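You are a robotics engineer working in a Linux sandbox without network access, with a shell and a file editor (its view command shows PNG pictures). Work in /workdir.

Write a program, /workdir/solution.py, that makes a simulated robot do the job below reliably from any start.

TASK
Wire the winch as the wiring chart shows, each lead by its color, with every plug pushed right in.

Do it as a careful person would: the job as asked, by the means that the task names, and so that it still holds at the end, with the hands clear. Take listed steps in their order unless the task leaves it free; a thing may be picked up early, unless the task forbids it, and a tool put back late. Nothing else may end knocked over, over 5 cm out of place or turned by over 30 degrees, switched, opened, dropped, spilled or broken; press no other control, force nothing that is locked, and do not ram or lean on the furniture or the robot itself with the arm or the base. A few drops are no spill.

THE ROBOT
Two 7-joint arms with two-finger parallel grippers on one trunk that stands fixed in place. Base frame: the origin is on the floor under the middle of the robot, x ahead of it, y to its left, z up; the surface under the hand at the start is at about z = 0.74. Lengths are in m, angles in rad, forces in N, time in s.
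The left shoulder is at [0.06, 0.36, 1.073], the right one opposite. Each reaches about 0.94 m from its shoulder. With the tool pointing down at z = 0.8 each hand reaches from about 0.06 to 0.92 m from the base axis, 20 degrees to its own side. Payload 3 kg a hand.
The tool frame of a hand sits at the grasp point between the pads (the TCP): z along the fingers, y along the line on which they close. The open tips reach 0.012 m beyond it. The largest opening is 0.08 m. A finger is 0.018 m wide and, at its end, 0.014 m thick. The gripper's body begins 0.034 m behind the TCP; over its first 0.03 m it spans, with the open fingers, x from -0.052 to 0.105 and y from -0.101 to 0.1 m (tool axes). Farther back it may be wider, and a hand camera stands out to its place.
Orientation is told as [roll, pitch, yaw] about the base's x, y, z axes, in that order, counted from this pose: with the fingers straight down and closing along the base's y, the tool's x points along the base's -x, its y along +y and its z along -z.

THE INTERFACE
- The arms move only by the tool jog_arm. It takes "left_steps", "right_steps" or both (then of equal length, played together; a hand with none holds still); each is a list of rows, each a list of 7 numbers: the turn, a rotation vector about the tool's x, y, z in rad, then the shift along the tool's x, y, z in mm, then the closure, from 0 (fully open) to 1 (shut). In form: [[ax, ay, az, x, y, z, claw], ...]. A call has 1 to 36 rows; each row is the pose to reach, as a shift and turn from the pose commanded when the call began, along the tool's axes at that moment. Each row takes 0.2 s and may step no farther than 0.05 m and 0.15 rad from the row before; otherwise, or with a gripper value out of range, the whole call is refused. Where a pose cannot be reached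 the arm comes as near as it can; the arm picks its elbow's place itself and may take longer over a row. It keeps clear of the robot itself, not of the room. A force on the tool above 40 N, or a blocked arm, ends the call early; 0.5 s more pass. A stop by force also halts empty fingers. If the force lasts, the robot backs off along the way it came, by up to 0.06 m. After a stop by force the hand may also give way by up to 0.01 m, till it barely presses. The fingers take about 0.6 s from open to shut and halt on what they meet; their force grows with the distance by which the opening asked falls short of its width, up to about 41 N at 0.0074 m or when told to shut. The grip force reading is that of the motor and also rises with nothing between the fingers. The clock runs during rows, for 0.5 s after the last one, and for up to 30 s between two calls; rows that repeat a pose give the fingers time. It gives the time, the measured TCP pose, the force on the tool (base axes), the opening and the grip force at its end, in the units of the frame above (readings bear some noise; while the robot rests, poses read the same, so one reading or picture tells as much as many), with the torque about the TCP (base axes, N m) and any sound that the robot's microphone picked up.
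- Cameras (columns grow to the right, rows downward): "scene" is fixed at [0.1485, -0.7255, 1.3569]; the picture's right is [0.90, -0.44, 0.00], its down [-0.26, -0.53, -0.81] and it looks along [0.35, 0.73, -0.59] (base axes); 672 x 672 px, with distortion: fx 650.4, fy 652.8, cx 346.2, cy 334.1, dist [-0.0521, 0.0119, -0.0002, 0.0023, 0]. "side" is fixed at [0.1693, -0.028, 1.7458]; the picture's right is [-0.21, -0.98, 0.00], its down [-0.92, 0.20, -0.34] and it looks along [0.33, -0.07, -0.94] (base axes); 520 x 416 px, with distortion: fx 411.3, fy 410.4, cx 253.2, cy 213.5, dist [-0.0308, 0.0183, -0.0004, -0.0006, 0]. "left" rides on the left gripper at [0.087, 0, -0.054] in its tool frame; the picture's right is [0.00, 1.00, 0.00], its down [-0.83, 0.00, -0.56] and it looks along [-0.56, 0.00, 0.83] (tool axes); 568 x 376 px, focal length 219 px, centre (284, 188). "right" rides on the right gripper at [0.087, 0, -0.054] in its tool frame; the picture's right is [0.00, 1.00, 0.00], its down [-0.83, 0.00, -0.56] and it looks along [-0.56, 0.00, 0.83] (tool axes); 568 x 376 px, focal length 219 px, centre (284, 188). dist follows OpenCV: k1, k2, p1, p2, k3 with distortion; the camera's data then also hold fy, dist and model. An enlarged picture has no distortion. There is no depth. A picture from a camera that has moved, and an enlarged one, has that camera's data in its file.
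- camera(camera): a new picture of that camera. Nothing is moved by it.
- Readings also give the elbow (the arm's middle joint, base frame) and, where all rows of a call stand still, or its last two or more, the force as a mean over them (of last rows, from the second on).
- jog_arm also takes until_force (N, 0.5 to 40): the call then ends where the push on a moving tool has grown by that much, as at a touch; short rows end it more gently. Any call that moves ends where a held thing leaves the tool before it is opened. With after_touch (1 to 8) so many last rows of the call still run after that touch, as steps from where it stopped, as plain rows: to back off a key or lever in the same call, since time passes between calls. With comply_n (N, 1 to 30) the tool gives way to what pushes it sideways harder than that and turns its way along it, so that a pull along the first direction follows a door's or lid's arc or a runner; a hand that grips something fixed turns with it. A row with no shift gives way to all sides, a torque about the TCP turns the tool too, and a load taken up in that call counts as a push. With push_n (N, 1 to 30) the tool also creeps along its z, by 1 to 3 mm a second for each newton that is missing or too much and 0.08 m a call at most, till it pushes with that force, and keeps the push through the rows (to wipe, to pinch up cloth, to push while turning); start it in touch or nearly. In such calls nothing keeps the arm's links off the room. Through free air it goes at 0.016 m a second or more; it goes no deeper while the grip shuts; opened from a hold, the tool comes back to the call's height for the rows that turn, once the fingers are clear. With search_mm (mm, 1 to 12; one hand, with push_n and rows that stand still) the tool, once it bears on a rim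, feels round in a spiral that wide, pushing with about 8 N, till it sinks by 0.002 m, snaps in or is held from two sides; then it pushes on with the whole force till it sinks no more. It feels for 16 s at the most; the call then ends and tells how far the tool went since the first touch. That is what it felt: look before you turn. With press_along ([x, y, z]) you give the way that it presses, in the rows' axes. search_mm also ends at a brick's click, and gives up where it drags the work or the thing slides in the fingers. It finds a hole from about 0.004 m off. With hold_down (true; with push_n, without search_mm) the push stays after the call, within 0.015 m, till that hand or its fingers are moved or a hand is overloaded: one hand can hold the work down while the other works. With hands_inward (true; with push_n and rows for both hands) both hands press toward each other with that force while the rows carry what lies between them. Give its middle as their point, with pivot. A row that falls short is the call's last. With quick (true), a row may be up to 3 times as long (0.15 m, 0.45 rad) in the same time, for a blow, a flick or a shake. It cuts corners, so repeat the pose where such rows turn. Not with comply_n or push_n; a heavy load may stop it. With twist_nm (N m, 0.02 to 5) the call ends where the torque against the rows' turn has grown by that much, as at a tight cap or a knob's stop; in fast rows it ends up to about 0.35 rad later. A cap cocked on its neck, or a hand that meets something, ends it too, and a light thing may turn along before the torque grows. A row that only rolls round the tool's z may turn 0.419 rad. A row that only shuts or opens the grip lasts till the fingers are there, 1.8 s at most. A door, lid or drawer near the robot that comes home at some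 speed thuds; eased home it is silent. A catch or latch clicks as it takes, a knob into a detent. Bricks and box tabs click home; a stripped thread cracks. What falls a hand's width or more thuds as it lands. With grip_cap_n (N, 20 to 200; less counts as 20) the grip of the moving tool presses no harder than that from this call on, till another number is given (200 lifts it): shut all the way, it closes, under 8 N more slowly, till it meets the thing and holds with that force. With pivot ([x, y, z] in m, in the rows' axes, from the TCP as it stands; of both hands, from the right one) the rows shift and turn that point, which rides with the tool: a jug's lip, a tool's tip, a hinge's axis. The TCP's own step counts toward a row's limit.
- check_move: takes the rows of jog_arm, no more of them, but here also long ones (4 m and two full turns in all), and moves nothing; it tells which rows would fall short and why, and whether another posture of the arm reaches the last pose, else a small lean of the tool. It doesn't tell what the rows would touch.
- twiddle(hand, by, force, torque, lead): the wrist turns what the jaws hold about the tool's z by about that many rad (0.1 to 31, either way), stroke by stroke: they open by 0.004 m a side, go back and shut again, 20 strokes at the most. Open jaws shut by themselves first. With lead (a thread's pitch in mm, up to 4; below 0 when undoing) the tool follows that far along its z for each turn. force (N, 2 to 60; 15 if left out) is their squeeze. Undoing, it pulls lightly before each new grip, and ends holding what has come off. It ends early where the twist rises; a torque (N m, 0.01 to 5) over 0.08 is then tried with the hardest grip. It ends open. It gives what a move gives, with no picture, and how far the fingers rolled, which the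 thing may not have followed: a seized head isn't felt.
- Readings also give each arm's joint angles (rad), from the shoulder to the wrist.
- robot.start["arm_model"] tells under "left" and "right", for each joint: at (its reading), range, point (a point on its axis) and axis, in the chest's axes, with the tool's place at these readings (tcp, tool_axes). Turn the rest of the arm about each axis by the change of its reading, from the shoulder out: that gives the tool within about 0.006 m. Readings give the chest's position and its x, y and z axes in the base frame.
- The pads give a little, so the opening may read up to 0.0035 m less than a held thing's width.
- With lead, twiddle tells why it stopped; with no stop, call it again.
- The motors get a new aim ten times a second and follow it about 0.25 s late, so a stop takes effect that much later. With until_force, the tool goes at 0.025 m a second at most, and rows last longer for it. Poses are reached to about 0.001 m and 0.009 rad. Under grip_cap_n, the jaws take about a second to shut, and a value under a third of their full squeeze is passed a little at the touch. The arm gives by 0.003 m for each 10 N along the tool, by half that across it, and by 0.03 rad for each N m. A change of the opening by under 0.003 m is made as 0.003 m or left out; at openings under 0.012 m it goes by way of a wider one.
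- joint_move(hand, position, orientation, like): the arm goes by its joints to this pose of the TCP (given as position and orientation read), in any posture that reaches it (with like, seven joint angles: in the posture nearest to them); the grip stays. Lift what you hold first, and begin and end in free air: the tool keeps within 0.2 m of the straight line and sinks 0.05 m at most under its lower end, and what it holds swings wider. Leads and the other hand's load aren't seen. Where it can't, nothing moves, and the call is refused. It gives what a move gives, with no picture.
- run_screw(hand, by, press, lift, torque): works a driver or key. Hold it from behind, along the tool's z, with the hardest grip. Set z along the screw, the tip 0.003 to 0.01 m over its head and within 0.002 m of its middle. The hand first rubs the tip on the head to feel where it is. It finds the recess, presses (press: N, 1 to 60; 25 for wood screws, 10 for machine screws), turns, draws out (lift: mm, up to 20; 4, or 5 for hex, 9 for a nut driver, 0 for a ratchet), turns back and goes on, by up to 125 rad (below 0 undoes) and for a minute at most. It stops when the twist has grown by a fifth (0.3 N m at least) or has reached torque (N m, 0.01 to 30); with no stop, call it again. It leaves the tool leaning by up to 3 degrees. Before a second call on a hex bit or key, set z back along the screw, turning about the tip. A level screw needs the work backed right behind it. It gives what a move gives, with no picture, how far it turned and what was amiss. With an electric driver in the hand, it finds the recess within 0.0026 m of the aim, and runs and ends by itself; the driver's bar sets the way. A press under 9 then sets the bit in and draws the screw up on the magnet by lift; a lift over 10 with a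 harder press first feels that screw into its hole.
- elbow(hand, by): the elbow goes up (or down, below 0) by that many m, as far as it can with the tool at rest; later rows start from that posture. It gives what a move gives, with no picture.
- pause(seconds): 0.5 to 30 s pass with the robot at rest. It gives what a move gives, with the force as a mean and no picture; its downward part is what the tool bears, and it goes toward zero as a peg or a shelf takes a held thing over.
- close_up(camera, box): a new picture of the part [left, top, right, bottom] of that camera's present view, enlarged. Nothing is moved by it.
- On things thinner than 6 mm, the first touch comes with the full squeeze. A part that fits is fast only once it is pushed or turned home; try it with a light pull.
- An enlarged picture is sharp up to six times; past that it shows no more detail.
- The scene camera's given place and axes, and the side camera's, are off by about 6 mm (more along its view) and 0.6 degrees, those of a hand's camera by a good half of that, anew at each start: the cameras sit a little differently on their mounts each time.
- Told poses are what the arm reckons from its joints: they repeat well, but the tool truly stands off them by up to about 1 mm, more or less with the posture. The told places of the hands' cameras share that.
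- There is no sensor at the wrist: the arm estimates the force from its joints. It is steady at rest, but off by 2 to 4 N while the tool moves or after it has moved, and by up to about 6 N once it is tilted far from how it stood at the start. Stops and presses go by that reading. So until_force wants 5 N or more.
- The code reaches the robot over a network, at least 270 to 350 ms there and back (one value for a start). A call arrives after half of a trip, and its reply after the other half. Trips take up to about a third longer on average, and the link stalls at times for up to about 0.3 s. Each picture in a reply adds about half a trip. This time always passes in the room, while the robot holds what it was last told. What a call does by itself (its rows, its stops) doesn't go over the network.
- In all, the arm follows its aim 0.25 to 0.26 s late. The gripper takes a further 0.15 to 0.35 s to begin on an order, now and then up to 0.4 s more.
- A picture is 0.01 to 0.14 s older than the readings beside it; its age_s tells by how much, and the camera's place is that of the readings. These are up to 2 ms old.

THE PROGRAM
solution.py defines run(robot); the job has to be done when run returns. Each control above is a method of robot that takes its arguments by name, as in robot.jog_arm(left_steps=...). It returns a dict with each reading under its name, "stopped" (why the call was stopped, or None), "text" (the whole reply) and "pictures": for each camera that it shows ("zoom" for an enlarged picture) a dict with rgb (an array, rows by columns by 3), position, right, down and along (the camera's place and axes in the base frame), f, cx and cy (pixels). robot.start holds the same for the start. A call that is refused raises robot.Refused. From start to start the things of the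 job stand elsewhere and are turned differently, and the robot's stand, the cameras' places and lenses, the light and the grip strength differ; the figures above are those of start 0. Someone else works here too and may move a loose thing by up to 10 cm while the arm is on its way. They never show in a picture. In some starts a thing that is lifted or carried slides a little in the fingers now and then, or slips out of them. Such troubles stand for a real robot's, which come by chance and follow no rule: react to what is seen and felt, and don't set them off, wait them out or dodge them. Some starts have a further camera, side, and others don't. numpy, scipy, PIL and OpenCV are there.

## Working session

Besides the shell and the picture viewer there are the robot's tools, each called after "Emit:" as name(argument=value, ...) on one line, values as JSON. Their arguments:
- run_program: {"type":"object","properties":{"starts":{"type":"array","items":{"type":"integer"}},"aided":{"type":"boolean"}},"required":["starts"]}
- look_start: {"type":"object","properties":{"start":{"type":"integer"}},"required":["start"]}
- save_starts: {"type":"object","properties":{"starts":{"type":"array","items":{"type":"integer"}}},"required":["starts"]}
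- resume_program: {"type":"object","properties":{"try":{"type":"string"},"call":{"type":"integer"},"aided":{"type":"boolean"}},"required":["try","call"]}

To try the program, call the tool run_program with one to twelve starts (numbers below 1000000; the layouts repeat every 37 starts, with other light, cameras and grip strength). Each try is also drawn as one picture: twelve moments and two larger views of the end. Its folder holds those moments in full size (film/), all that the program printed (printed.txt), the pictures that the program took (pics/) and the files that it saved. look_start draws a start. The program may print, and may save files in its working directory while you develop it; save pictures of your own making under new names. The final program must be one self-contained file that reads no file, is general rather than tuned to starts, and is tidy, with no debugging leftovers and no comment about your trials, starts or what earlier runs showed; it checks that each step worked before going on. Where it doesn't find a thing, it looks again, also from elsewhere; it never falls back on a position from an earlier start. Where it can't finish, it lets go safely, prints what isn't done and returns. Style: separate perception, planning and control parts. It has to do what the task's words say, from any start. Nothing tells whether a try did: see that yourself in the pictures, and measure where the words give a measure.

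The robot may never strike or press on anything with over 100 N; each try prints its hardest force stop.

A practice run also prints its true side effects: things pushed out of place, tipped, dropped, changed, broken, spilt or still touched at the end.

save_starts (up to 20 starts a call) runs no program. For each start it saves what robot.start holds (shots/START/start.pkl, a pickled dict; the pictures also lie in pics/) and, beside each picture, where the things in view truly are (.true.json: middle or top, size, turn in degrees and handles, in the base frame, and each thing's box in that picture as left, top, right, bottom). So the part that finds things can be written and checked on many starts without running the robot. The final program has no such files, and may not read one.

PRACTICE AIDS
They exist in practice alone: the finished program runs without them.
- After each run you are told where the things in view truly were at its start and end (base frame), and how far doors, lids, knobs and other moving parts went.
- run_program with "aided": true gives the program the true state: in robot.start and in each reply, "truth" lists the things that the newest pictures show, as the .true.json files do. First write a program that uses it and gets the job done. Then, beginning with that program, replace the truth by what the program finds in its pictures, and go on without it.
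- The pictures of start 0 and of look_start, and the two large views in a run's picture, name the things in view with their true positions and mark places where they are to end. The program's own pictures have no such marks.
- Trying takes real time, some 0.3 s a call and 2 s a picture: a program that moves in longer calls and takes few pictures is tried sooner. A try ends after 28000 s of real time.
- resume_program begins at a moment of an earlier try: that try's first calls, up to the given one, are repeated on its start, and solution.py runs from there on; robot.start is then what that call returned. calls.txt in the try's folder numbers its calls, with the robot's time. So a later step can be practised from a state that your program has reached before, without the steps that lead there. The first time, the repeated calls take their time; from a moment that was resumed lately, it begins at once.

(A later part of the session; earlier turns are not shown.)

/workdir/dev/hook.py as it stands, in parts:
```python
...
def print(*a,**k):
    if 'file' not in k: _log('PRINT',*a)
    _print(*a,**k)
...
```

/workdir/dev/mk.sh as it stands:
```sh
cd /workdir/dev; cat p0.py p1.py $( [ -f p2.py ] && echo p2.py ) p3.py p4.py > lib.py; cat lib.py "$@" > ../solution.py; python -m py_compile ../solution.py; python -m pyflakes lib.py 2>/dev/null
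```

Emit:
run_program(starts=[975344,124729,99884,725473,973076], aided=true)

```text
start 975344: the program ran to its end; ended at 627 s after 301 calls; force stops 0; side effects: none; picture: runs/040_start975344/film.png
truly, at the start (base frame, m): green winch lead middle [0.466, -0.024, 0.743]; green bullet plug middle [0.579, 0.016, 0.747], turned -86.0 degrees; green bullet plug middle [0.583, -0.048, 0.747], turned -86.0 degrees; red winch lead middle [0.548, -0.33, 0.744]; red bullet plug middle [0.666, -0.352, 0.747], turned -116.0 degrees; red bullet plug middle [0.638, -0.409, 0.747], turned -116.0 degrees; black winch lead middle [0.447, -0.18, 0.744]; black bullet plug middle [0.558, -0.137, 0.747], turned -85.0 degrees; black bullet plug middle [0.564, -0.2, 0.747], turned -85.0 degrees; yellow winch lead middle [0.407, 0.219, 0.744]; yellow bullet plug middle [0.52, 0.258, 0.747], turned -86.0 degrees; yellow bullet plug middle [0.524, 0.194, 0.747], turned -86.0 degrees; blue winch lead middle [0.516, 0.134, 0.744]; blue bullet plug middle [0.635, 0.147, 0.747], turned -100.0 degrees; blue bullet plug middle [0.624, 0.083, 0.747], turned -100.0 degrees
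truly, at the end (base frame, m): green winch lead middle [0.595, 0.171, 0.765]; green bullet plug middle [0.684, 0.295, 0.782], turned -90.0 degrees; green bullet plug middle [0.684, 0.04, 0.782], turned -90.0 degrees; red winch lead middle [0.595, 0.078, 0.764]; red bullet plug middle [0.684, -0.05, 0.782], turned -91.0 degrees; red bullet plug middle [0.684, 0.193, 0.782], turned -89.0 degrees; black winch lead middle [0.604, 0.088, 0.771]; black bullet plug middle [0.684, -0.005, 0.782], turned -91.0 degrees; black bullet plug middle [0.684, 0.137, 0.782], turned -89.0 degrees; yellow winch lead middle [0.572, -0.188, 0.763]; yellow bullet plug middle [0.684, -0.14, 0.782], turned -90.0 degrees; yellow bullet plug middle [0.684, -0.239, 0.782], turned -90.0 degrees; blue winch lead middle [0.588, -0.185, 0.772]; blue bullet plug middle [0.684, -0.291, 0.782], turned -91.0 degrees; blue bullet plug middle [0.684, -0.095, 0.782], turned -90.0 degrees
All plugs are home.

start 124729: the program ran to its end; ended at 597 s after 301 calls; force stops 0; side effects: none; picture: runs/040_start124729/film.png
truly, at the start (base frame, m): green winch lead middle [0.56, 0.063, 0.743]; green bullet plug middle [0.674, 0.099, 0.747], turned -88.0 degrees; green bullet plug middle [0.677, 0.035, 0.747], turned -88.0 degrees; red winch lead middle [0.52, -0.206, 0.744]; red bullet plug middle [0.626, -0.151, 0.747], turned -78.0 degrees; red bullet plug middle [0.639, -0.214, 0.747], turned -78.0 degrees; black winch lead middle [0.55, -0.034, 0.744]; black bullet plug middle [0.669, -0.04, 0.747], turned -108.0 degrees; black bullet plug middle [0.649, -0.1, 0.747], turned -108.0 degrees; yellow winch lead middle [0.565, 0.348, 0.744]; yellow bullet plug middle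 [0.675, 0.395, 0.747], turned -83.0 degrees; yellow bullet plug middle [0.683, 0.331, 0.747], turned -83.0 degrees; blue winch lead middle [0.521, 0.185, 0.744]; blue bullet plug middle [0.634, 0.223, 0.747], turned -87.0 degrees; blue bullet plug middle [0.638, 0.159, 0.747], turned -87.0 degrees
truly, at the end (base frame, m): green winch lead middle [0.645, 0.321, 0.765]; green bullet plug middle [0.734, 0.445, 0.782], turned -90.0 degrees; green bullet plug middle [0.734, 0.19, 0.782], turned -90.0 degrees; red winch lead middle [0.644, 0.227, 0.764]; red bullet plug middle [0.734, 0.1, 0.782], turned -91.0 degrees; red bullet plug middle [0.734, 0.343, 0.782], turned -89.0 degrees; black winch lead middle [0.656, 0.239, 0.77]; black bullet plug middle [0.734, 0.145, 0.782], turned -91.0 degrees; black bullet plug middle [0.734, 0.287, 0.782], turned -90.0 degrees; yellow winch lead middle [0.622, -0.038, 0.764]; yellow bullet plug middle [0.734, 0.01, 0.782], turned -90.0 degrees; yellow bullet plug middle [0.734, -0.089, 0.782], turned -90.0 degrees; blue winch lead middle [0.639, -0.035, 0.772]; blue bullet plug middle [0.734, -0.141, 0.782], turned -91.0 degrees; blue bullet plug middle [0.734, 0.055, 0.782], turned -90.0 degrees
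All plugs are home.

start 99884: the program ran to its end; ended at 574 s after 275 calls; force stops 0; side effects: none; picture: runs/040_start99884/film.png
truly, at the start (base frame, m): green winch lead middle [0.526, 0.138, 0.743]; green bullet plug middle [0.642, 0.107, 0.747], turned -121.0 degrees; green bullet plug middle [0.609, 0.052, 0.747], turned -121.0 degrees; red winch lead middle [0.474, -0.173, 0.746]; red bullet plug middle [0.578, -0.23, 0.748], turned -133.0 degrees; red bullet plug middle [0.543, -0.27, 0.747], turned -130.0 degrees; black winch lead middle [0.513, -0.127, 0.744]; black bullet plug middle [0.584, -0.031, 0.747], turned -53.0 degrees; black bullet plug middle [0.623, -0.081, 0.747], turned -52.0 degrees; yellow winch lead middle [0.447, 0.226, 0.743]; yellow bullet plug middle [0.559, 0.267, 0.747], turned -85.0 degrees; yellow bullet plug middle [0.564, 0.203, 0.747], turned -85.0 degrees; blue winch lead middle [0.567, 0.219, 0.751]; blue bullet plug middle [0.683, 0.242, 0.747], turned -96.0 degrees; blue bullet plug middle [0.677, 0.178, 0.747], turned -96.0 degrees
truly, at the end (base frame, m): green winch lead middle [0.645, 0.271, 0.764]; green bullet plug middle [0.734, 0.395, 0.782], turned -90.0 degrees; green bullet plug middle [0.734, 0.14, 0.782], turned -90.0 degrees; red winch lead middle [0.645, 0.178, 0.764]; red bullet plug middle [0.734, 0.05, 0.782], turned -91.0 degrees; red bullet plug middle [0.734, 0.293, 0.782], turned -90.0 degrees; black winch lead middle [0.654, 0.187, 0.771]; black bullet plug middle [0.734, 0.095, 0.782], turned -91.0 degrees; black bullet plug middle [0.734, 0.237, 0.782], turned -89.0 degrees; yellow winch lead middle [0.622, -0.087, 0.764]; yellow bullet plug middle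 [0.734, -0.04, 0.782], turned -90.0 degrees; yellow bullet plug middle [0.734, -0.139, 0.782], turned -90.0 degrees; blue winch lead middle [0.636, -0.087, 0.775]; blue bullet plug middle [0.734, -0.191, 0.782], turned -91.0 degrees; blue bullet plug middle [0.734, 0.005, 0.782], turned -90.0 degrees
All plugs are home.

start 725473: the program ran to its end; ended at 591 s after 292 calls; force stops 0; side effects: none; picture: runs/040_start725473/film.png
truly, at the start (base frame, m): green winch lead middle [0.438, -0.128, 0.743]; green bullet plug middle [0.539, -0.064, 0.747], turned -73.0 degrees; green bullet plug middle [0.558, -0.124, 0.747], turned -72.0 degrees; red winch lead middle [0.47, -0.394, 0.744]; red bullet plug middle [0.557, -0.312, 0.747], turned -62.0 degrees; red bullet plug middle [0.587, -0.369, 0.747], turned -62.0 degrees; black winch lead middle [0.423, -0.17, 0.746]; black bullet plug middle [0.542, -0.186, 0.748], turned -112.0 degrees; black bullet plug middle [0.518, -0.245, 0.747], turned -114.0 degrees; yellow winch lead middle [0.377, 0.207, 0.744]; yellow bullet plug middle [0.489, 0.249, 0.747], turned -85.0 degrees; yellow bullet plug middle [0.494, 0.185, 0.747], turned -85.0 degrees; blue winch lead middle [0.466, -0.005, 0.744]; blue bullet plug middle [0.545, 0.084, 0.747], turned -57.0 degrees; blue bullet plug middle [0.58, 0.03, 0.747], turned -57.0 degrees
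truly, at the end (base frame, m): green winch lead middle [0.545, 0.171, 0.765]; green bullet plug middle [0.634, 0.295, 0.782], turned -90.0 degrees; green bullet plug middle [0.634, 0.04, 0.782], turned -90.0 degrees; red winch lead middle [0.545, 0.078, 0.763]; red bullet plug middle [0.634, -0.05, 0.782], turned -91.0 degrees; red bullet plug middle [0.634, 0.193, 0.782], turned -89.0 degrees; black winch lead middle [0.554, 0.088, 0.771]; black bullet plug middle [0.634, -0.005, 0.782], turned -91.0 degrees; black bullet plug middle [0.634, 0.137, 0.782], turned -89.0 degrees; yellow winch lead middle [0.522, -0.189, 0.762]; yellow bullet plug middle [0.634, -0.14, 0.782], turned -90.0 degrees; yellow bullet plug middle [0.634, -0.239, 0.782], turned -90.0 degrees; blue winch lead middle [0.538, -0.186, 0.771]; blue bullet plug middle [0.634, -0.291, 0.782], turned -90.0 degrees; blue bullet plug middle [0.634, -0.095, 0.782], turned -90.0 degrees
All plugs are home.

start 973076: the program ran to its end; ended at 633 s after 308 calls; force stops 0; side effects: none; picture: runs/040_start973076/film.png
truly, at the start (base frame, m): green winch lead middle [0.594, -0.015, 0.743]; green bullet plug middle [0.707, 0.028, 0.747], turned -83.0 degrees; green bullet plug middle [0.71, -0.036, 0.747], turned -87.0 degrees; red winch lead middle [0.546, -0.233, 0.744]; red bullet plug middle [0.665, -0.22, 0.747], turned -99.0 degrees; red bullet plug middle [0.655, -0.283, 0.747], turned -99.0 degrees; black winch lead middle [0.565, -0.099, 0.744]; black bullet plug middle [0.683, -0.101, 0.747], turned -106.0 degrees; black bullet plug middle [0.673, -0.141, 0.747], turned -97.0 degrees; yellow winch lead middle [0.513, 0.302, 0.744]; yellow bullet plug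 middle [0.632, 0.293, 0.747], turned -110.0 degrees; yellow bullet plug middle [0.611, 0.233, 0.747], turned -110.0 degrees; blue winch lead middle [0.586, 0.195, 0.744]; blue bullet plug middle [0.708, 0.196, 0.747], turned -108.0 degrees; blue bullet plug middle [0.688, 0.135, 0.747], turned -108.0 degrees
truly, at the end (base frame, m): green winch lead middle [0.695, 0.221, 0.765]; green bullet plug middle [0.784, 0.345, 0.782], turned -90.0 degrees; green bullet plug middle [0.784, 0.09, 0.782], turned -90.0 degrees; red winch lead middle [0.694, 0.128, 0.764]; red bullet plug middle [0.784, 0.0, 0.782], turned -91.0 degrees; red bullet plug middle [0.784, 0.243, 0.782], turned -90.0 degrees; black winch lead middle [0.704, 0.137, 0.771]; black bullet plug middle [0.784, 0.045, 0.782], turned -91.0 degrees; black bullet plug middle [0.784, 0.187, 0.782], turned -90.0 degrees; yellow winch lead middle [0.672, -0.139, 0.762]; yellow bullet plug middle [0.784, -0.09, 0.782], turned -90.0 degrees; yellow bullet plug middle [0.784, -0.189, 0.782], turned -90.0 degrees; blue winch lead middle [0.689, -0.137, 0.772]; blue bullet plug middle [0.784, -0.241, 0.782], turned -90.0 degrees; blue bullet plug middle [0.784, -0.045, 0.782], turned -90.0 degrees
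All plugs are home.
```

```bash
cd /workdir && python3 - <<'E'
import json,glob,numpy as np,collections
by=collections.defaultdict(list)
for f in glob.glob('runs/040_*/log.jsonl'):
    for l in open(f):
        d=json.loads(l)
        key=(d['chain'].split('>')[-2],tuple(sorted(k for k in d['args'] if k in('until_force','push_n'))))
        by[key].append(d)
for k,v in by.items():
    F=np.array([np.linalg.norm(d['force']) for d in v])
    print(k,len(v),'F pct',np.round(np.percentile(F,[10,50,90,100]),1),collections.Counter(str(d['stopped'])[:40] for d in v).most_common(3))
for k in by:
    if k[1]:
        print(k); print(by[k][3 if len(by[k])>3 else 0]['text'][:700]); print()
E
```

```text
('look_from_above', ()) 10 F pct [1.6 2.2 2.4 2.7] [('None', 10)]
('look_from_front', ()) 10 F pct [1.2 2.2 2.6 2.6] [('None', 10)]
('travel', ()) 567 F pct [1.  2.1 3.4 6.8] [('None', 567)]
('take', ()) 201 F pct [0.8 2.  3.4 5.5] [('None', 201)]
('take', ('until_force',)) 67 F pct [1.1 1.9 3.2 5.1] [('stopped in row 18 (left hand): the force', 24), ('stopped in row 18 (right hand): the forc', 14), ('stopped in row 17 (right hand): the forc', 13)]
('let_go', ('until_force',)) 17 F pct [0.9 2.2 3.1 5.2] [('None', 14), ('stopped in row 12 (left hand): the force', 3)]
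('let_go', ()) 44 F pct [1.  2.2 3.1 5.9] [('None', 44)]
('insert', ()) 50 F pct [1.2 2.1 3.5 4.4] [('None', 50)]
('press', ('push_n',)) 50 F pct [1.4 3.3 5.1 8.1] [('stopped in row 5 (right hand): it sank a', 26), ('stopped in row 5 (left hand): it sank an', 24)]
('leave_seated', ()) 100 F pct [1.1 2.  3.5 4.8] [('None', 100)]
('take', ('until_force',))
t: 156.3
left_position: [0.5594, 0.2969, 0.755]
left_orientation: [0.003, 0.499, 2.117]
left_wrist_force: [1.5, -0.3, 1.6]
left_wrist_torque: [-0.04, 0.08, 0.15]
left_width: 0.0378
left_gripper_force: 0.0
left_joint angles: [-1.372, 1.396, 1.075, 2.295, -1.689, 0.592, -3.297]
left_elbow: [0.1941, 0.6569, 1.0888]
right_position: [0.45, -0.6, 1.0499]
right_orientation: [0.0, 0.499, 2.839]
right_wrist_force: [-1.1, 0.4, 0.5]
right_wrist_torque: [0.27, -0.23, -0.04]
right_width: 0.0799
right_gripper_force: 0.0
right_joint angles: [-2.534, 1.045, 1.958, 2.628, -1.25, 0.845, -2.594]
right_elbow: [-0.1081, -0.5701, 1.2579]
left joints allow a turn about the tool's z of: [0.349, -5.411]
chest positi

('let_go', ('until_force',))
t: 396.1
left_position: [0.4502, 0.5998, 1.0504]
left_orientation: [0.0, 0.495, -2.845]
left_wrist_force: [-0.3, 0.3, -0.6]
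left_wrist_torque: [0.04, -0.08, -0.02]
left_width: 0.0277
left_gripper_force: 0.1
left_joint angles: [-2.534, 1.042, 1.958, 2.627, -1.239, 0.846, -2.604]
left_elbow: [-0.107, 0.57, 1.259]
right_position: [0.594, -0.4013, 0.7572]
right_orientation: [0.002, 0.496, -3.136]
right_wrist_force: [-2.1, -0.1, -0.6]
right_wrist_torque: [0.13, -0.27, 0.08]
right_width: 0.0137
right_gripper_force: 40.5
right_joint angles: [-1.33, 1.14, 1.023, 2.251, -2.157, 0.618, -1.894]
right_elbow: [0.2011, -0.6391, 1.1658]
right joints allow a turn about the tool's z of: [4.189, -3.142]
chest

('press', ('push_n',))
t: 238.2
left_position: [0.7198, 0.287, 0.7905]
left_orientation: [-0.009, 0.433, -3.14]
left_wrist_force: [-4.9, 1.7, 0.0]
left_mean force: [-9.24, -0.08, 0.12]
left_wrist_torque: [-0.22, -0.21, 0.07]
left_width: 0.013
left_gripper_force: 41.1
left_joint angles: [-0.86, 1.15, 1.028, 1.876, -1.749, 0.717, -2.009]
left_elbow: [0.3131, 0.546, 1.1629]
right_position: [0.4499, -0.5998, 1.0495]
right_orientation: [0.002, 0.499, 2.839]
right_wrist_force: [-1.4, 0.8, -1.3]
right_mean force: [-2.03, 0.87, -0.84]
right_wrist_torque: [0.19, -0.26, 0.1]
right_width: 0.0799
right_gripper_force: 0.0
right_joint angles: [-2.534, 1.047, 1.957, 2.63, -1.251, 0.846, -2.592]
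right_elbow: [-0.1081, -0.57, 1.25
```

```bash
cd /workdir && python3 - <<'E'
import json,glob,numpy as np,collections,re
c=collections.Counter(); ex={}
for f in glob.glob('runs/040_*/log.jsonl'):
    for l in open(f):
        d=json.loads(l)
        if d['stopped']:
            k=re.sub(r'[-\d.]+','#',d['stopped']).replace('left','H').replace('right','H')
            c[k]+=1; ex.setdefault(k,[]).append(d['stopped'])
for k,n in c.most_common():
    print(n,k)
    for e in ex[k][:12]: print('     ',e)
E
cat > /workdir/solution.py <<'E'
def run(robot):
    s = robot.start
    print(s.get("t"), s.get("stopped"))
    print({k: v for k, v in s.items() if k.endswith(("position", "force"))})
E
```

```text
69 stopped in row # (H hand): the force on the tool changed by as much as was asked; the commanded pose now lies on the row's line, as far along as the tool got
      stopped in row 18 (left hand): the force on the tool changed by as much as was asked; the commanded pose now lies on the row's line, as far along as the tool got
      stopped in row 17 (left hand): the force on the tool changed by as much as was asked; the commanded pose now lies on the row's line, as far along as the tool got
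      stopped in row 12 (left hand): the force on the tool changed by as much as was asked; the commanded pose now lies on the row's line, as far along as the tool got
      stopped in row 18 (left hand): the force on the tool changed by as much as was asked; the commanded pose now lies on the row's line, as far along as the tool got
      stopped in row 18 (left hand): the force on the tool changed by as much as was asked; the commanded pose now lies on the row's line, as far along as the tool got
      stopped in row 19 (left hand): the force on the tool changed by as much as was asked; the commanded pose now lies on the row's line, as far along as the tool got
      stopped in row 18 (left hand): the force on the tool changed by as much as was asked; the commanded pose now lies on the row's line, as far along as the tool got
      stopped in row 17 (right hand): the force on the tool changed by as much as was asked; the commanded pose now lies on the row's line, as far along as the tool got
      stopped in row 19 (left hand): the force on the tool changed by as much as was asked; the commanded pose now lies on the row's line, as far along as the tool got
      stopped in row 18 (left hand): the force on the tool changed by as much as was asked; the commanded pose now lies on the row's line, as far along as the tool got
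      stopped in row 17 (right hand): the force on the tool changed by as much as was asked; the commanded pose now lies on the row's line, as far along as the tool got
      stopped in row 18 (left hand): the force on the tool changed by as much as was asked; the commanded pose now lies on the row's line, as far along as the tool got
50 stopped in row # (H hand): it sank and bears again, or is held from two sides; the commanded pose is now the measured one
      stopped in row 5 (left hand): it sank and bears again, or is held from two sides; the commanded pose is now the measured one
      stopped in row 5 (left hand): it sank and bears again, or is held from two sides; the commanded pose is now the measured one
      stopped in row 5 (left hand): it sank and bears again, or is held from two sides; the commanded pose is now the measured one
      stopped in row 5 (left hand): it sank and bears again, or is held from two sides; the commanded pose is now the measured one
      stopped in row 5 (right hand): it sank and bears again, or is held from two sides; the commanded pose is now the measured one
      stopped in row 5 (left hand): it sank and bears again, or is held from two sides; the commanded pose is now the measured one
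      stopped in row 5 (left hand): it sank and bears again, or is held from two sides; the commanded pose is now the measured one
      stopped in row 5 (right hand): it sank and bears again, or is held from two sides; the commanded pose is now the measured one
      stopped in row 5 (right hand): it sank and bears again, or is held from two sides; the commanded pose is now the measured one
      stopped in row 5 (right hand): it sank and bears again, or is held from two sides; the commanded pose is now the measured one
      stopped in row 5 (left hand): it sank and bears again, or is held from two sides; the commanded pose is now the measured one
      stopped in row 5 (left hand): it sank and bears again, or is held from two sides; the commanded pose is now the measured one
```

Emit:
resume_program(try="runs/039_start975344", call=143, aided=true)

```text
start 975344: the program ran to its end; ended at 300 s after 0 calls; force stops 0; side effects: ww red lead a is still touched; picture: runs/041_start975344/film.png
truly, at the start (base frame, m): green winch lead middle [0.466, -0.024, 0.743]; green bullet plug middle [0.579, 0.016, 0.747], turned -86.0 degrees; green bullet plug middle [0.583, -0.048, 0.747], turned -86.0 degrees; red winch lead middle [0.548, -0.33, 0.744]; red bullet plug middle [0.666, -0.352, 0.747], turned -116.0 degrees; red bullet plug middle [0.638, -0.409, 0.747], turned -116.0 degrees; black winch lead middle [0.447, -0.18, 0.744]; black bullet plug middle [0.558, -0.137, 0.747], turned -85.0 degrees; black bullet plug middle [0.564, -0.2, 0.747], turned -85.0 degrees; yellow winch lead middle [0.407, 0.219, 0.744]; yellow bullet plug middle [0.52, 0.258, 0.747], turned -86.0 degrees; yellow bullet plug middle [0.524, 0.194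, 0.747], turned -86.0 degrees; blue winch lead middle [0.516, 0.134, 0.744]; blue bullet plug middle [0.635, 0.147, 0.747], turned -100.0 degrees; blue bullet plug middle [0.624, 0.083, 0.747], turned -100.0 degrees
truly, at the end (base frame, m): green winch lead middle [0.594, 0.169, 0.765]; green bullet plug middle [0.684, 0.295, 0.782], turned -90.0 degrees; green bullet plug middle [0.684, 0.04, 0.782], turned -90.0 degrees; red winch lead middle [0.534, -0.06, 0.757]; red bullet plug middle [0.684, -0.05, 0.782], turned -91.0 degrees; black winch lead middle [0.593, 0.083, 0.771]; black bullet plug middle [0.684, -0.005, 0.782], turned -91.0 degrees; black bullet plug middle [0.684, 0.137, 0.782], turned -90.0 degrees; yellow winch lead middle [0.432, 0.514, 0.744]; yellow bullet plug middle [0.557, 0.526, 0.747], turned -101.0 degrees; yellow bullet plug middle [0.527, 0.434, 0.747], turned -113.0 degrees; blue winch lead middle [0.433, 0.396, 0.744]; blue bullet plug middle [0.556, 0.405, 0.747], turned -103.0 degrees; blue bullet plug middle [0.53, 0.319, 0.747], turned -114.0 degrees
300.1 stopped in row 5 (right hand): it sank and bears again, or is held from two sides; the commanded pose is now the measured one
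{'left_position': [0.4497, 0.6003, 1.0497], 'left_wrist_force': [0.8, 0.8, 0.4], 'left_mean force': [0.87, 1.34, 0.46], 'left_gripper_force': 0.0, 'right_position': [0.6644, -0.0497, 0.7894], 'right_wrist_force': [-0.1, 0.7, -4.1], 'right_mean force': [-7.55, -0.16, -1.78], 'right_gripper_force': 37.0, 'chest position': [-0.0, 0.0, 1.073]}
```

```bash
cd /workdir/dev && sh mk.sh && cd .. && cmp dev/final_b.txt solution.py && md5sum solution.py && grep -nE "open\(|truth|pickle|import " solution.py
```

```text
(no output)
```

Emit:
run_program(starts=[951305,954480,655940,132824,333389,542918,763972,945544,673000,150994,429770,645921])

```text
start 951305: the program ran to its end; ended at 705 s after 332 calls; force stops 0; side effects: none; picture: runs/042_start951305/film.png
truly, at the start (base frame, m): green winch lead middle [0.488, 0.039, 0.743]; green bullet plug middle [0.603, 0.005, 0.747], turned -122.0 degrees; green bullet plug middle [0.569, -0.049, 0.747], turned -122.0 degrees; red winch lead middle [0.399, -0.23, 0.745]; red bullet plug middle [0.514, -0.24, 0.747], turned 92.0 degrees; red bullet plug middle [0.479, -0.298, 0.75], turned 41.0 degrees; black winch lead middle [0.456, -0.155, 0.744]; black bullet plug middle [0.567, -0.11, 0.747], turned -83.0 degrees; black bullet plug middle [0.574, -0.173, 0.747], turned -83.0 degrees; yellow winch lead middle [0.439, 0.29, 0.744]; yellow bullet plug middle [0.553, 0.324, 0.747], turned -89.0 degrees; yellow bullet plug middle [0.555, 0.26, 0.747], turned -89.0 degrees; blue winch lead middle [0.505, 0.187, 0.744]; blue bullet plug middle [0.622, 0.214, 0.747], turned -92.0 degrees; blue bullet plug middle [0.619, 0.151, 0.747], turned -92.0 degrees
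truly, at the end (base frame, m): green winch lead middle [0.596, 0.224, 0.766]; green bullet plug middle [0.684, 0.345, 0.782], turned -90.0 degrees; green bullet plug middle [0.684, 0.09, 0.782], turned -90.0 degrees; red winch lead middle [0.595, 0.13, 0.764]; red bullet plug middle [0.684, 0.243, 0.782], turned 91.0 degrees; red bullet plug middle [0.684, 0.0, 0.782], turned 89.0 degrees; black winch lead middle [0.606, 0.139, 0.772]; black bullet plug middle [0.684, 0.045, 0.782], turned -91.0 degrees; black bullet plug middle [0.684, 0.187, 0.782], turned -90.0 degrees; yellow winch lead middle [0.572, -0.137, 0.763]; yellow bullet plug middle [0.684, -0.09, 0.782], turned -90.0 degrees; yellow bullet plug middle [0.684, -0.189, 0.782], turned -90.0 degrees; blue winch lead middle [0.588, -0.135, 0.772]; blue bullet plug middle [0.684, -0.241, 0.782], turned -91.0 degrees; blue bullet plug middle [0.684, -0.045, 0.782], turned -90.0 degrees
All plugs are home.

start 954480: the program ran to its end; ended at 637 s after 313 calls; force stops 1, the hardest at 40 N; side effects: none; picture: runs/042_start954480/film.png
truly, at the start (base frame, m): green winch lead middle [0.482, -0.03, 0.743]; green bullet plug middle [0.601, -0.046, 0.747], turned -113.0 degrees; green bullet plug middle [0.575, -0.105, 0.747], turned -113.0 degrees; red winch lead middle [0.576, -0.359, 0.744]; red bullet plug middle [0.695, -0.376, 0.747], turned -114.0 degrees; red bullet plug middle [0.67, -0.434, 0.747], turned -114.0 degrees; black winch lead middle [0.476, -0.214, 0.744]; black bullet plug middle [0.596, -0.206, 0.747], turned -102.0 degrees; black bullet plug middle [0.582, -0.268, 0.747], turned -102.0 degrees; yellow winch lead middle [0.478, 0.318, 0.744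]; yellow bullet plug middle [0.591, 0.278, 0.747], turned -125.0 degrees; yellow bullet plug middle [0.554, 0.226, 0.747], turned -125.0 degrees; blue winch lead middle [0.456, 0.139, 0.744]; blue bullet plug middle [0.565, 0.09, 0.747], turned -130.0 degrees; blue bullet plug middle [0.524, 0.041, 0.747], turned -130.0 degrees
truly, at the end (base frame, m): green winch lead middle [0.595, 0.171, 0.765]; green bullet plug middle [0.684, 0.295, 0.782], turned -90.0 degrees; green bullet plug middle [0.684, 0.04, 0.782], turned -90.0 degrees; red winch lead middle [0.595, 0.078, 0.764]; red bullet plug middle [0.684, -0.05, 0.782], turned -91.0 degrees; red bullet plug middle [0.684, 0.193, 0.782], turned -90.0 degrees; black winch lead middle [0.604, 0.088, 0.771]; black bullet plug middle [0.684, -0.005, 0.782], turned -91.0 degrees; black bullet plug middle [0.684, 0.137, 0.782], turned -90.0 degrees; yellow winch lead middle [0.572, -0.187, 0.763]; yellow bullet plug middle [0.684, -0.14, 0.782], turned -90.0 degrees; yellow bullet plug middle [0.684, -0.239, 0.782], turned -91.0 degrees; blue winch lead middle [0.59, -0.185, 0.772]; blue bullet plug middle [0.684, -0.291, 0.782], turned -90.0 degrees; blue bullet plug middle [0.684, -0.095, 0.782], turned -90.0 degrees
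All plugs are home.

start 655940: the program ran to its end; ended at 653 s after 316 calls; force stops 0; side effects: none; picture: runs/042_start655940/film.png
truly, at the start (base frame, m): green winch lead middle [0.534, 0.037, 0.743]; green bullet plug middle [0.654, 0.053, 0.747], turned -95.0 degrees; green bullet plug middle [0.644, -0.01, 0.747], turned -99.0 degrees; red winch lead middle [0.594, -0.334, 0.744]; red bullet plug middle [0.712, -0.313, 0.747], turned -96.0 degrees; red bullet plug middle [0.706, -0.377, 0.747], turned -96.0 degrees; black winch lead middle [0.533, -0.05, 0.744]; black bullet plug middle [0.651, -0.069, 0.747], turned -115.0 degrees; black bullet plug middle [0.624, -0.127, 0.747], turned -115.0 degrees; yellow winch lead middle [0.512, 0.318, 0.744]; yellow bullet plug middle [0.624, 0.359, 0.747], turned -86.0 degrees; yellow bullet plug middle [0.629, 0.295, 0.747], turned -86.0 degrees; blue winch lead middle [0.538, 0.122, 0.745]; blue bullet plug middle [0.628, 0.199, 0.747], turned -65.0 degrees; blue bullet plug middle [0.655, 0.147, 0.747], turned -64.0 degrees
truly, at the end (base frame, m): green winch lead middle [0.644, 0.22, 0.766]; green bullet plug middle [0.734, 0.345, 0.782], turned -90.0 degrees; green bullet plug middle [0.734, 0.09, 0.782], turned -90.0 degrees; red winch lead middle [0.644, 0.126, 0.766]; red bullet plug middle [0.734, 0.0, 0.782], turned -91.0 degrees; red bullet plug middle [0.734, 0.243, 0.782], turned -89.0 degrees; black winch lead middle [0.655, 0.137, 0.769]; black bullet plug middle [0.734, 0.045, 0.782], turned -91.0 degrees; black bullet plug middle [0.734, 0.187, 0.782], turned -90.0 degrees; yellow winch lead middle [0.622, -0.138, 0.763]; yellow bullet plug middle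 [0.734, -0.09, 0.782], turned -90.0 degrees; yellow bullet plug middle [0.734, -0.189, 0.782], turned -91.0 degrees; blue winch lead middle [0.638, -0.135, 0.772]; blue bullet plug middle [0.734, -0.241, 0.782], turned -91.0 degrees; blue bullet plug middle [0.734, -0.045, 0.782], turned -90.0 degrees
Trying again: stopped in row 4 (right hand): the held thing left the tool.
All plugs are home.

start 132824: the program ran to its end; ended at 613 s after 300 calls; force stops 0; side effects: none; picture: runs/042_start132824/film.png
truly, at the start (base frame, m): green winch lead middle [0.483, 0.086, 0.743]; green bullet plug middle [0.596, 0.068, 0.747], turned -116.0 degrees; green bullet plug middle [0.582, 0.013, 0.747], turned -114.0 degrees; red winch lead middle [0.415, -0.281, 0.744]; red bullet plug middle [0.521, -0.226, 0.747], turned -79.0 degrees; red bullet plug middle [0.534, -0.289, 0.747], turned -79.0 degrees; black winch lead middle [0.508, -0.13, 0.744]; black bullet plug middle [0.609, -0.066, 0.747], turned -73.0 degrees; black bullet plug middle [0.627, -0.127, 0.747], turned -73.0 degrees; yellow winch lead middle [0.472, 0.37, 0.744]; yellow bullet plug middle [0.59, 0.353, 0.747], turned -114.0 degrees; yellow bullet plug middle [0.565, 0.295, 0.747], turned -114.0 degrees; blue winch lead middle [0.498, 0.183, 0.744]; blue bullet plug middle [0.619, 0.187, 0.747], turned -102.0 degrees; blue bullet plug middle [0.603, 0.132, 0.747], turned -101.0 degrees
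truly, at the end (base frame, m): green winch lead middle [0.596, 0.222, 0.765]; green bullet plug middle [0.684, 0.345, 0.782], turned -90.0 degrees; green bullet plug middle [0.684, 0.09, 0.782], turned -90.0 degrees; red winch lead middle [0.595, 0.128, 0.764]; red bullet plug middle [0.684, 0.0, 0.782], turned -91.0 degrees; black winch lead middle [0.603, 0.137, 0.772]; black bullet plug middle [0.684, 0.045, 0.782], turned -91.0 degrees; black bullet plug middle [0.684, 0.187, 0.782], turned -90.0 degrees; yellow winch lead middle [0.572, -0.137, 0.763]; yellow bullet plug middle [0.684, -0.09, 0.782], turned -90.0 degrees; yellow bullet plug middle [0.684, -0.189, 0.782], turned -90.0 degrees; blue winch lead middle [0.589, -0.135, 0.772]; blue bullet plug middle [0.684, -0.241, 0.782], turned -90.0 degrees; blue bullet plug middle [0.684, -0.045, 0.782], turned -90.0 degrees
All plugs are home.

start 333389: the program ran to its end; ended at 623 s after 303 calls; force stops 0; side effects: none; picture: runs/042_start333389/film.png
truly, at the start (base frame, m): green winch lead middle [0.589, 0.105, 0.743]; green bullet plug middle [0.704, 0.111, 0.747], turned -103.0 degrees; green bullet plug middle [0.699, 0.048, 0.747], turned -103.0 degrees; red winch lead middle [0.603, -0.226, 0.744]; red bullet plug middle [0.722, -0.211, 0.747], turned -99.0 degrees; red bullet plug middle [0.712, -0.275, 0.747], turned -99.0 degrees; black winch lead middle [0.593, -0.005, 0.744]; black bullet plug middle [0.705, -0.044, 0.747], turned -124.0 degrees; black bullet plug middle [0.676, -0.09, 0.747], turned -122.0 degrees; yellow winch lead middle [0.565, 0.414, 0.744]; yellow bullet plug middle [0.681, 0.443, 0.747], turned -92.0 degrees; yellow bullet plug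 middle [0.679, 0.379, 0.747], turned -92.0 degrees; blue winch lead middle [0.611, 0.256, 0.744]; blue bullet plug middle [0.729, 0.272, 0.747], turned -98.0 degrees; blue bullet plug middle [0.721, 0.208, 0.747], turned -98.0 degrees
truly, at the end (base frame, m): green winch lead middle [0.695, 0.321, 0.765]; green bullet plug middle [0.784, 0.445, 0.782], turned -90.0 degrees; green bullet plug middle [0.784, 0.19, 0.782], turned -90.0 degrees; red winch lead middle [0.694, 0.227, 0.764]; red bullet plug middle [0.784, 0.1, 0.782], turned -91.0 degrees; red bullet plug middle [0.784, 0.343, 0.782], turned -90.0 degrees; black winch lead middle [0.704, 0.237, 0.771]; black bullet plug middle [0.784, 0.145, 0.782], turned -91.0 degrees; black bullet plug middle [0.784, 0.287, 0.782], turned -89.0 degrees; yellow winch lead middle [0.672, -0.037, 0.763]; yellow bullet plug middle [0.784, 0.01, 0.782], turned -90.0 degrees; yellow bullet plug middle [0.784, -0.089, 0.782], turned -90.0 degrees; blue winch lead middle [0.688, -0.034, 0.772]; blue bullet plug middle [0.784, -0.141, 0.782], turned -90.0 degrees; blue bullet plug middle [0.784, 0.055, 0.782], turned -90.0 degrees
All plugs are home.

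start 542918: the program ran to its end; ended at 620 s after 312 calls; force stops 0; side effects: none; picture: runs/042_start542918/film.png
truly, at the start (base frame, m): green winch lead middle [0.454, -0.056, 0.743]; green bullet plug middle [0.56, 0.0, 0.747], turned -78.0 degrees; green bullet plug middle [0.574, -0.062, 0.747], turned -78.0 degrees; red winch lead middle [0.464, -0.294, 0.744]; red bullet plug middle [0.582, -0.311, 0.747], turned -114.0 degrees; red bullet plug middle [0.556, -0.37, 0.747], turned -114.0 degrees; black winch lead middle [0.436, -0.166, 0.744]; black bullet plug middle [0.542, -0.11, 0.747], turned -78.0 degrees; black bullet plug middle [0.555, -0.173, 0.747], turned -78.0 degrees; yellow winch lead middle [0.397, 0.325, 0.744]; yellow bullet plug middle [0.515, 0.305, 0.747], turned -115.0 degrees; yellow bullet plug middle [0.488, 0.247, 0.747], turned -115.0 degrees; blue winch lead middle [0.442, 0.139, 0.744]; blue bullet plug middle [0.561, 0.141, 0.747], turned -105.0 degrees; blue bullet plug middle [0.545, 0.079, 0.747], turned -105.0 degrees
truly, at the end (base frame, m): green winch lead middle [0.546, 0.222, 0.765]; green bullet plug middle [0.634, 0.345, 0.782], turned -90.0 degrees; green bullet plug middle [0.634, 0.09, 0.782], turned -90.0 degrees; red winch lead middle [0.545, 0.128, 0.763]; red bullet plug middle [0.634, 0.0, 0.782], turned -91.0 degrees; red bullet plug middle [0.634, 0.243, 0.782], turned -90.0 degrees; black winch lead middle [0.554, 0.137, 0.772]; black bullet plug middle [0.634, 0.045, 0.782], turned -91.0 degrees; black bullet plug middle [0.634, 0.187, 0.782], turned -90.0 degrees; yellow winch lead middle [0.522, -0.137, 0.764]; yellow bullet plug middle [0.634, -0.09, 0.782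], turned -90.0 degrees; yellow bullet plug middle [0.634, -0.189, 0.782], turned -90.0 degrees; blue winch lead middle [0.54, -0.135, 0.772]; blue bullet plug middle [0.634, -0.241, 0.782], turned -90.0 degrees; blue bullet plug middle [0.634, -0.045, 0.782], turned -90.0 degrees
Trying again: stopped in row 4 (right hand): the held thing left the tool.
All plugs are home.

start 763972: the program ran to its end; ended at 648 s after 320 calls; force stops 0; side effects: none; picture: runs/042_start763972/film.png
truly, at the start (base frame, m): green winch lead middle [0.533, -0.028, 0.744]; green bullet plug middle [0.63, 0.044, 0.747], turned -69.0 degrees; green bullet plug middle [0.651, -0.016, 0.748], turned -69.0 degrees; red winch lead middle [0.536, -0.194, 0.744]; red bullet plug middle [0.655, -0.188, 0.747], turned -102.0 degrees; red bullet plug middle [0.642, -0.25, 0.747], turned -102.0 degrees; black winch lead middle [0.579, -0.082, 0.745]; black bullet plug middle [0.698, -0.077, 0.747], turned -103.0 degrees; black bullet plug middle [0.684, -0.139, 0.747], turned -104.0 degrees; yellow winch lead middle [0.539, 0.346, 0.746]; yellow bullet plug middle [0.635, 0.4, 0.75], turned 128.0 degrees; yellow bullet plug middle [0.65, 0.344, 0.747], turned 81.0 degrees; blue winch lead middle [0.565, 0.248, 0.744]; blue bullet plug middle [0.681, 0.221, 0.747], turned -118.0 degrees; blue bullet plug middle [0.651, 0.165, 0.747], turned -119.0 degrees
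truly, at the end (base frame, m): green winch lead middle [0.646, 0.272, 0.763]; green bullet plug middle [0.734, 0.395, 0.782], turned -90.0 degrees; green bullet plug middle [0.734, 0.14, 0.782], turned -90.0 degrees; red winch lead middle [0.645, 0.178, 0.763]; red bullet plug middle [0.734, 0.05, 0.782], turned -91.0 degrees; red bullet plug middle [0.734, 0.293, 0.782], turned -89.0 degrees; black winch lead middle [0.651, 0.186, 0.771]; black bullet plug middle [0.734, 0.095, 0.782], turned -91.0 degrees; black bullet plug middle [0.734, 0.237, 0.782], turned -90.0 degrees; yellow winch lead middle [0.62, -0.089, 0.773]; yellow bullet plug middle [0.734, -0.139, 0.782], turned 90.0 degrees; yellow bullet plug middle [0.734, -0.04, 0.782], turned 90.0 degrees; blue winch lead middle [0.644, -0.074, 0.769]; blue bullet plug middle [0.734, -0.191, 0.782], turned -90.0 degrees; blue bullet plug middle [0.734, 0.005, 0.782], turned -90.0 degrees
All plugs are home.

start 945544: the program ran to its end; ended at 611 s after 307 calls; force stops 0; side effects: none; picture: runs/042_start945544/film.png
truly, at the start (base frame, m): green winch lead middle [0.517, 0.162, 0.743]; green bullet plug middle [0.63, 0.2, 0.747], turned -87.0 degrees; green bullet plug middle [0.634, 0.137, 0.747], turned -87.0 degrees; red winch lead middle [0.403, -0.074, 0.743]; red bullet plug middle [0.519, -0.1, 0.747], turned -118.0 degrees; red bullet plug middle [0.489, -0.156, 0.747], turned -118.0 degrees; black winch lead middle [0.504, -0.037, 0.744]; black bullet plug middle [0.608, 0.002, 0.747], turned -74.0 degrees; black bullet plug middle [0.625, -0.06, 0.747], turned -74.0 degrees; yellow winch lead middle [0.517, 0.511, 0.744]; yellow bullet plug middle [0.637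, 0.514, 0.747], turned -104.0 degrees; yellow bullet plug middle [0.622, 0.452, 0.747], turned -104.0 degrees; blue winch lead middle [0.459, 0.334, 0.744]; blue bullet plug middle [0.578, 0.346, 0.747], turned -100.0 degrees; blue bullet plug middle [0.567, 0.282, 0.747], turned -100.0 degrees
truly, at the end (base frame, m): green winch lead middle [0.595, 0.369, 0.762]; green bullet plug middle [0.684, 0.495, 0.782], turned -90.0 degrees; green bullet plug middle [0.684, 0.24, 0.782], turned -90.0 degrees; red winch lead middle [0.596, 0.274, 0.766]; red bullet plug middle [0.684, 0.15, 0.782], turned -91.0 degrees; red bullet plug middle [0.684, 0.393, 0.782], turned -90.0 degrees; black winch lead middle [0.643, 0.301, 0.773]; black bullet plug middle [0.684, 0.195, 0.782], turned -90.0 degrees; black bullet plug middle [0.684, 0.337, 0.782], turned -90.0 degrees; yellow winch lead middle [0.572, 0.012, 0.763]; yellow bullet plug middle [0.684, 0.06, 0.782], turned -90.0 degrees; yellow bullet plug middle [0.684, -0.039, 0.782], turned -90.0 degrees; blue winch lead middle [0.589, 0.016, 0.772]; blue bullet plug middle [0.684, -0.091, 0.782], turned -90.0 degrees; blue bullet plug middle [0.684, 0.105, 0.782], turned -90.0 degrees
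Trying again: stopped in row 4 (left hand): the held thing left the tool.
All plugs are home.

start 673000: the program ran to its end; ended at 623 s after 301 calls; force stops 0; side effects: none; picture: runs/042_start673000/film.png
truly, at the start (base frame, m): green winch lead middle [0.484, 0.038, 0.743]; green bullet plug middle [0.603, 0.051, 0.747], turned -100.0 degrees; green bullet plug middle [0.593, -0.013, 0.747], turned -100.0 degrees; red winch lead middle [0.503, -0.211, 0.744]; red bullet plug middle [0.617, -0.247, 0.747], turned -124.0 degrees; red bullet plug middle [0.581, -0.301, 0.747], turned -123.0 degrees; black winch lead middle [0.461, -0.158, 0.746]; black bullet plug middle [0.555, -0.084, 0.747], turned -66.0 degrees; black bullet plug middle [0.574, -0.131, 0.748], turned -62.0 degrees; yellow winch lead middle [0.519, 0.296, 0.744]; yellow bullet plug middle [0.633, 0.329, 0.747], turned -89.0 degrees; yellow bullet plug middle [0.634, 0.265, 0.747], turned -89.0 degrees; blue winch lead middle [0.483, 0.172, 0.744]; blue bullet plug middle [0.6, 0.198, 0.747], turned -93.0 degrees; blue bullet plug middle [0.597, 0.134, 0.747], turned -93.0 degrees
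truly, at the end (base frame, m): green winch lead middle [0.595, 0.222, 0.765]; green bullet plug middle [0.684, 0.345, 0.782], turned -90.0 degrees; green bullet plug middle [0.684, 0.09, 0.782], turned -90.0 degrees; red winch lead middle [0.594, 0.128, 0.764]; red bullet plug middle [0.684, 0.0, 0.782], turned -91.0 degrees; black winch lead middle [0.601, 0.134, 0.772]; black bullet plug middle [0.684, 0.045, 0.782], turned -91.0 degrees; black bullet plug middle [0.684, 0.187, 0.782], turned -90.0 degrees; yellow winch lead middle [0.572, -0.139, 0.762]; yellow bullet plug middle [0.684, -0.09, 0.782], turned -90.0 degrees; yellow bullet plug middle [0.684, -0.189, 0.782], turned -90.0 degrees; blue winch lead middle [0.587, -0.136, 0.771]; blue bullet plug middle [0.684, -0.241, 0.782], turned -90.0 degrees; blue bullet plug middle [0.684, -0.045, 0.782], turned -90.0 degrees
All plugs are home.

start 150994: the program ran to its end; ended at 641 s after 306 calls; force stops 0; side effects: none; picture: runs/042_start150994/film.png
truly, at the start (base frame, m): green winch lead middle [0.59, -0.035, 0.743]; green bullet plug middle [0.709, -0.05, 0.747], turned -113.0 degrees; green bullet plug middle [0.684, -0.109, 0.747], turned -113.0 degrees; red winch lead middle [0.576, -0.336, 0.744]; red bullet plug middle [0.695, -0.326, 0.747], turned -101.0 degrees; red bullet plug middle [0.683, -0.389, 0.747], turned -101.0 degrees; black winch lead middle [0.616, -0.17, 0.744]; black bullet plug middle [0.736, -0.16, 0.747], turned -101.0 degrees; black bullet plug middle [0.723, -0.223, 0.747], turned -101.0 degrees; yellow winch lead middle [0.515, 0.29, 0.744]; yellow bullet plug middle [0.627, 0.249, 0.747], turned -126.0 degrees; yellow bullet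 plug middle [0.59, 0.197, 0.747], turned -126.0 degrees; blue winch lead middle [0.586, 0.078, 0.744]; blue bullet plug middle [0.702, 0.105, 0.747], turned -92.0 degrees; blue bullet plug middle [0.7, 0.041, 0.747], turned -92.0 degrees
truly, at the end (base frame, m): green winch lead middle [0.695, 0.171, 0.764]; green bullet plug middle [0.784, 0.295, 0.782], turned -90.0 degrees; green bullet plug middle [0.784, 0.04, 0.782], turned -90.0 degrees; red winch lead middle [0.695, 0.078, 0.763]; red bullet plug middle [0.784, -0.05, 0.782], turned -91.0 degrees; red bullet plug middle [0.784, 0.193, 0.782], turned -89.0 degrees; black winch lead middle [0.704, 0.087, 0.771]; black bullet plug middle [0.784, -0.005, 0.782], turned -91.0 degrees; black bullet plug middle [0.784, 0.137, 0.782], turned -89.0 degrees; yellow winch lead middle [0.672, -0.188, 0.762]; yellow bullet plug middle [0.784, -0.14, 0.782], turned -90.0 degrees; yellow bullet plug middle [0.784, -0.239, 0.782], turned -90.0 degrees; blue winch lead middle [0.689, -0.185, 0.772]; blue bullet plug middle [0.784, -0.291, 0.782], turned -91.0 degrees; blue bullet plug middle [0.784, -0.095, 0.782], turned -90.0 degrees
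All plugs are home.

start 429770: the program ran to its end; ended at 666 s after 328 calls; force stops 0; side effects: none; picture: runs/042_start429770/film.png
truly, at the start (base frame, m): green winch lead middle [0.482, -0.016, 0.743]; green bullet plug middle [0.585, 0.046, 0.747], turned -75.0 degrees; green bullet plug middle [0.602, -0.016, 0.747], turned -75.0 degrees; red winch lead middle [0.451, -0.297, 0.744]; red bullet plug middle [0.57, -0.285, 0.747], turned -100.0 degrees; red bullet plug middle [0.559, -0.348, 0.747], turned -100.0 degrees; black winch lead middle [0.498, -0.117, 0.744]; black bullet plug middle [0.614, -0.146, 0.747], turned -120.0 degrees; black bullet plug middle [0.583, -0.201, 0.747], turned -120.0 degrees; yellow winch lead middle [0.397, 0.278, 0.743]; yellow bullet plug middle [0.508, 0.321, 0.747], turned -84.0 degrees; yellow bullet plug middle [0.515, 0.258, 0.747], turned -84.0 degrees; blue winch lead middle [0.507, 0.172, 0.744]; blue bullet plug middle [0.625, 0.158, 0.747], turned -112.0 degrees; blue bullet plug middle [0.601, 0.099, 0.747], turned -112.0 degrees
truly, at the end (base frame, m): green winch lead middle [0.594, 0.219, 0.767]; green bullet plug middle [0.684, 0.345, 0.782], turned -90.0 degrees; green bullet plug middle [0.684, 0.09, 0.782], turned -90.0 degrees; red winch lead middle [0.594, 0.127, 0.765]; red bullet plug middle [0.684, 0.0, 0.782], turned -91.0 degrees; black winch lead middle [0.605, 0.137, 0.77]; black bullet plug middle [0.684, 0.045, 0.782], turned -91.0 degrees; black bullet plug middle [0.684, 0.187, 0.782], turned -90.0 degrees; yellow winch lead middle [0.572, -0.138, 0.762]; yellow bullet plug middle [0.684, -0.09, 0.782], turned -90.0 degrees; yellow bullet plug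 middle [0.684, -0.189, 0.782], turned -90.0 degrees; blue winch lead middle [0.588, -0.136, 0.771]; blue bullet plug middle [0.684, -0.241, 0.782], turned -90.0 degrees; blue bullet plug middle [0.684, -0.045, 0.782], turned -90.0 degrees
The red plug sits badly in the fingers or did not go in; taking it anew.
Trying again: stopped (left hand): the held thing left the tool.
All plugs are home.

start 645921: the program ran to its end; ended at 614 s after 309 calls; force stops 1, the hardest at 40 N; side effects: none; picture: runs/042_start645921/film.png
truly, at the start (base frame, m): green winch lead middle [0.475, 0.103, 0.743]; green bullet plug middle [0.595, 0.107, 0.747], turned -104.0 degrees; green bullet plug middle [0.58, 0.044, 0.747], turned -104.0 degrees; red winch lead middle [0.541, -0.363, 0.744]; red bullet plug middle [0.611, -0.266, 0.747], turned -51.0 degrees; red bullet plug middle [0.651, -0.316, 0.747], turned -51.0 degrees; black winch lead middle [0.477, -0.106, 0.744]; black bullet plug middle [0.597, -0.103, 0.747], turned -104.0 degrees; black bullet plug middle [0.581, -0.165, 0.747], turned -104.0 degrees; yellow winch lead middle [0.425, 0.301, 0.744]; yellow bullet plug middle [0.54, 0.333, 0.747], turned -90.0 degrees; yellow bullet plug middle [0.54, 0.269, 0.747], turned -90.0 degrees; blue winch lead middle [0.493, 0.206, 0.744]; blue bullet plug middle [0.609, 0.238, 0.747], turned -90.0 degrees; blue bullet plug middle [0.609, 0.174, 0.747], turned -90.0 degrees
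truly, at the end (base frame, m): green winch lead middle [0.595, 0.271, 0.765]; green bullet plug middle [0.684, 0.395, 0.782], turned -90.0 degrees; green bullet plug middle [0.684, 0.14, 0.782], turned -90.0 degrees; red winch lead middle [0.594, 0.178, 0.764]; red bullet plug middle [0.684, 0.05, 0.782], turned -91.0 degrees; black winch lead middle [0.604, 0.188, 0.77]; black bullet plug middle [0.684, 0.095, 0.782], turned -91.0 degrees; black bullet plug middle [0.684, 0.237, 0.782], turned -90.0 degrees; yellow winch lead middle [0.572, -0.087, 0.763]; yellow bullet plug middle [0.684, -0.04, 0.782], turned -90.0 degrees; yellow bullet plug middle [0.684, -0.139, 0.782], turned -90.0 degrees; blue winch lead middle [0.588, -0.085, 0.772]; blue bullet plug middle [0.684, -0.191, 0.782], turned -91.0 degrees; blue bullet plug middle [0.684, 0.005, 0.782], turned -90.0 degrees
All plugs are home.
```

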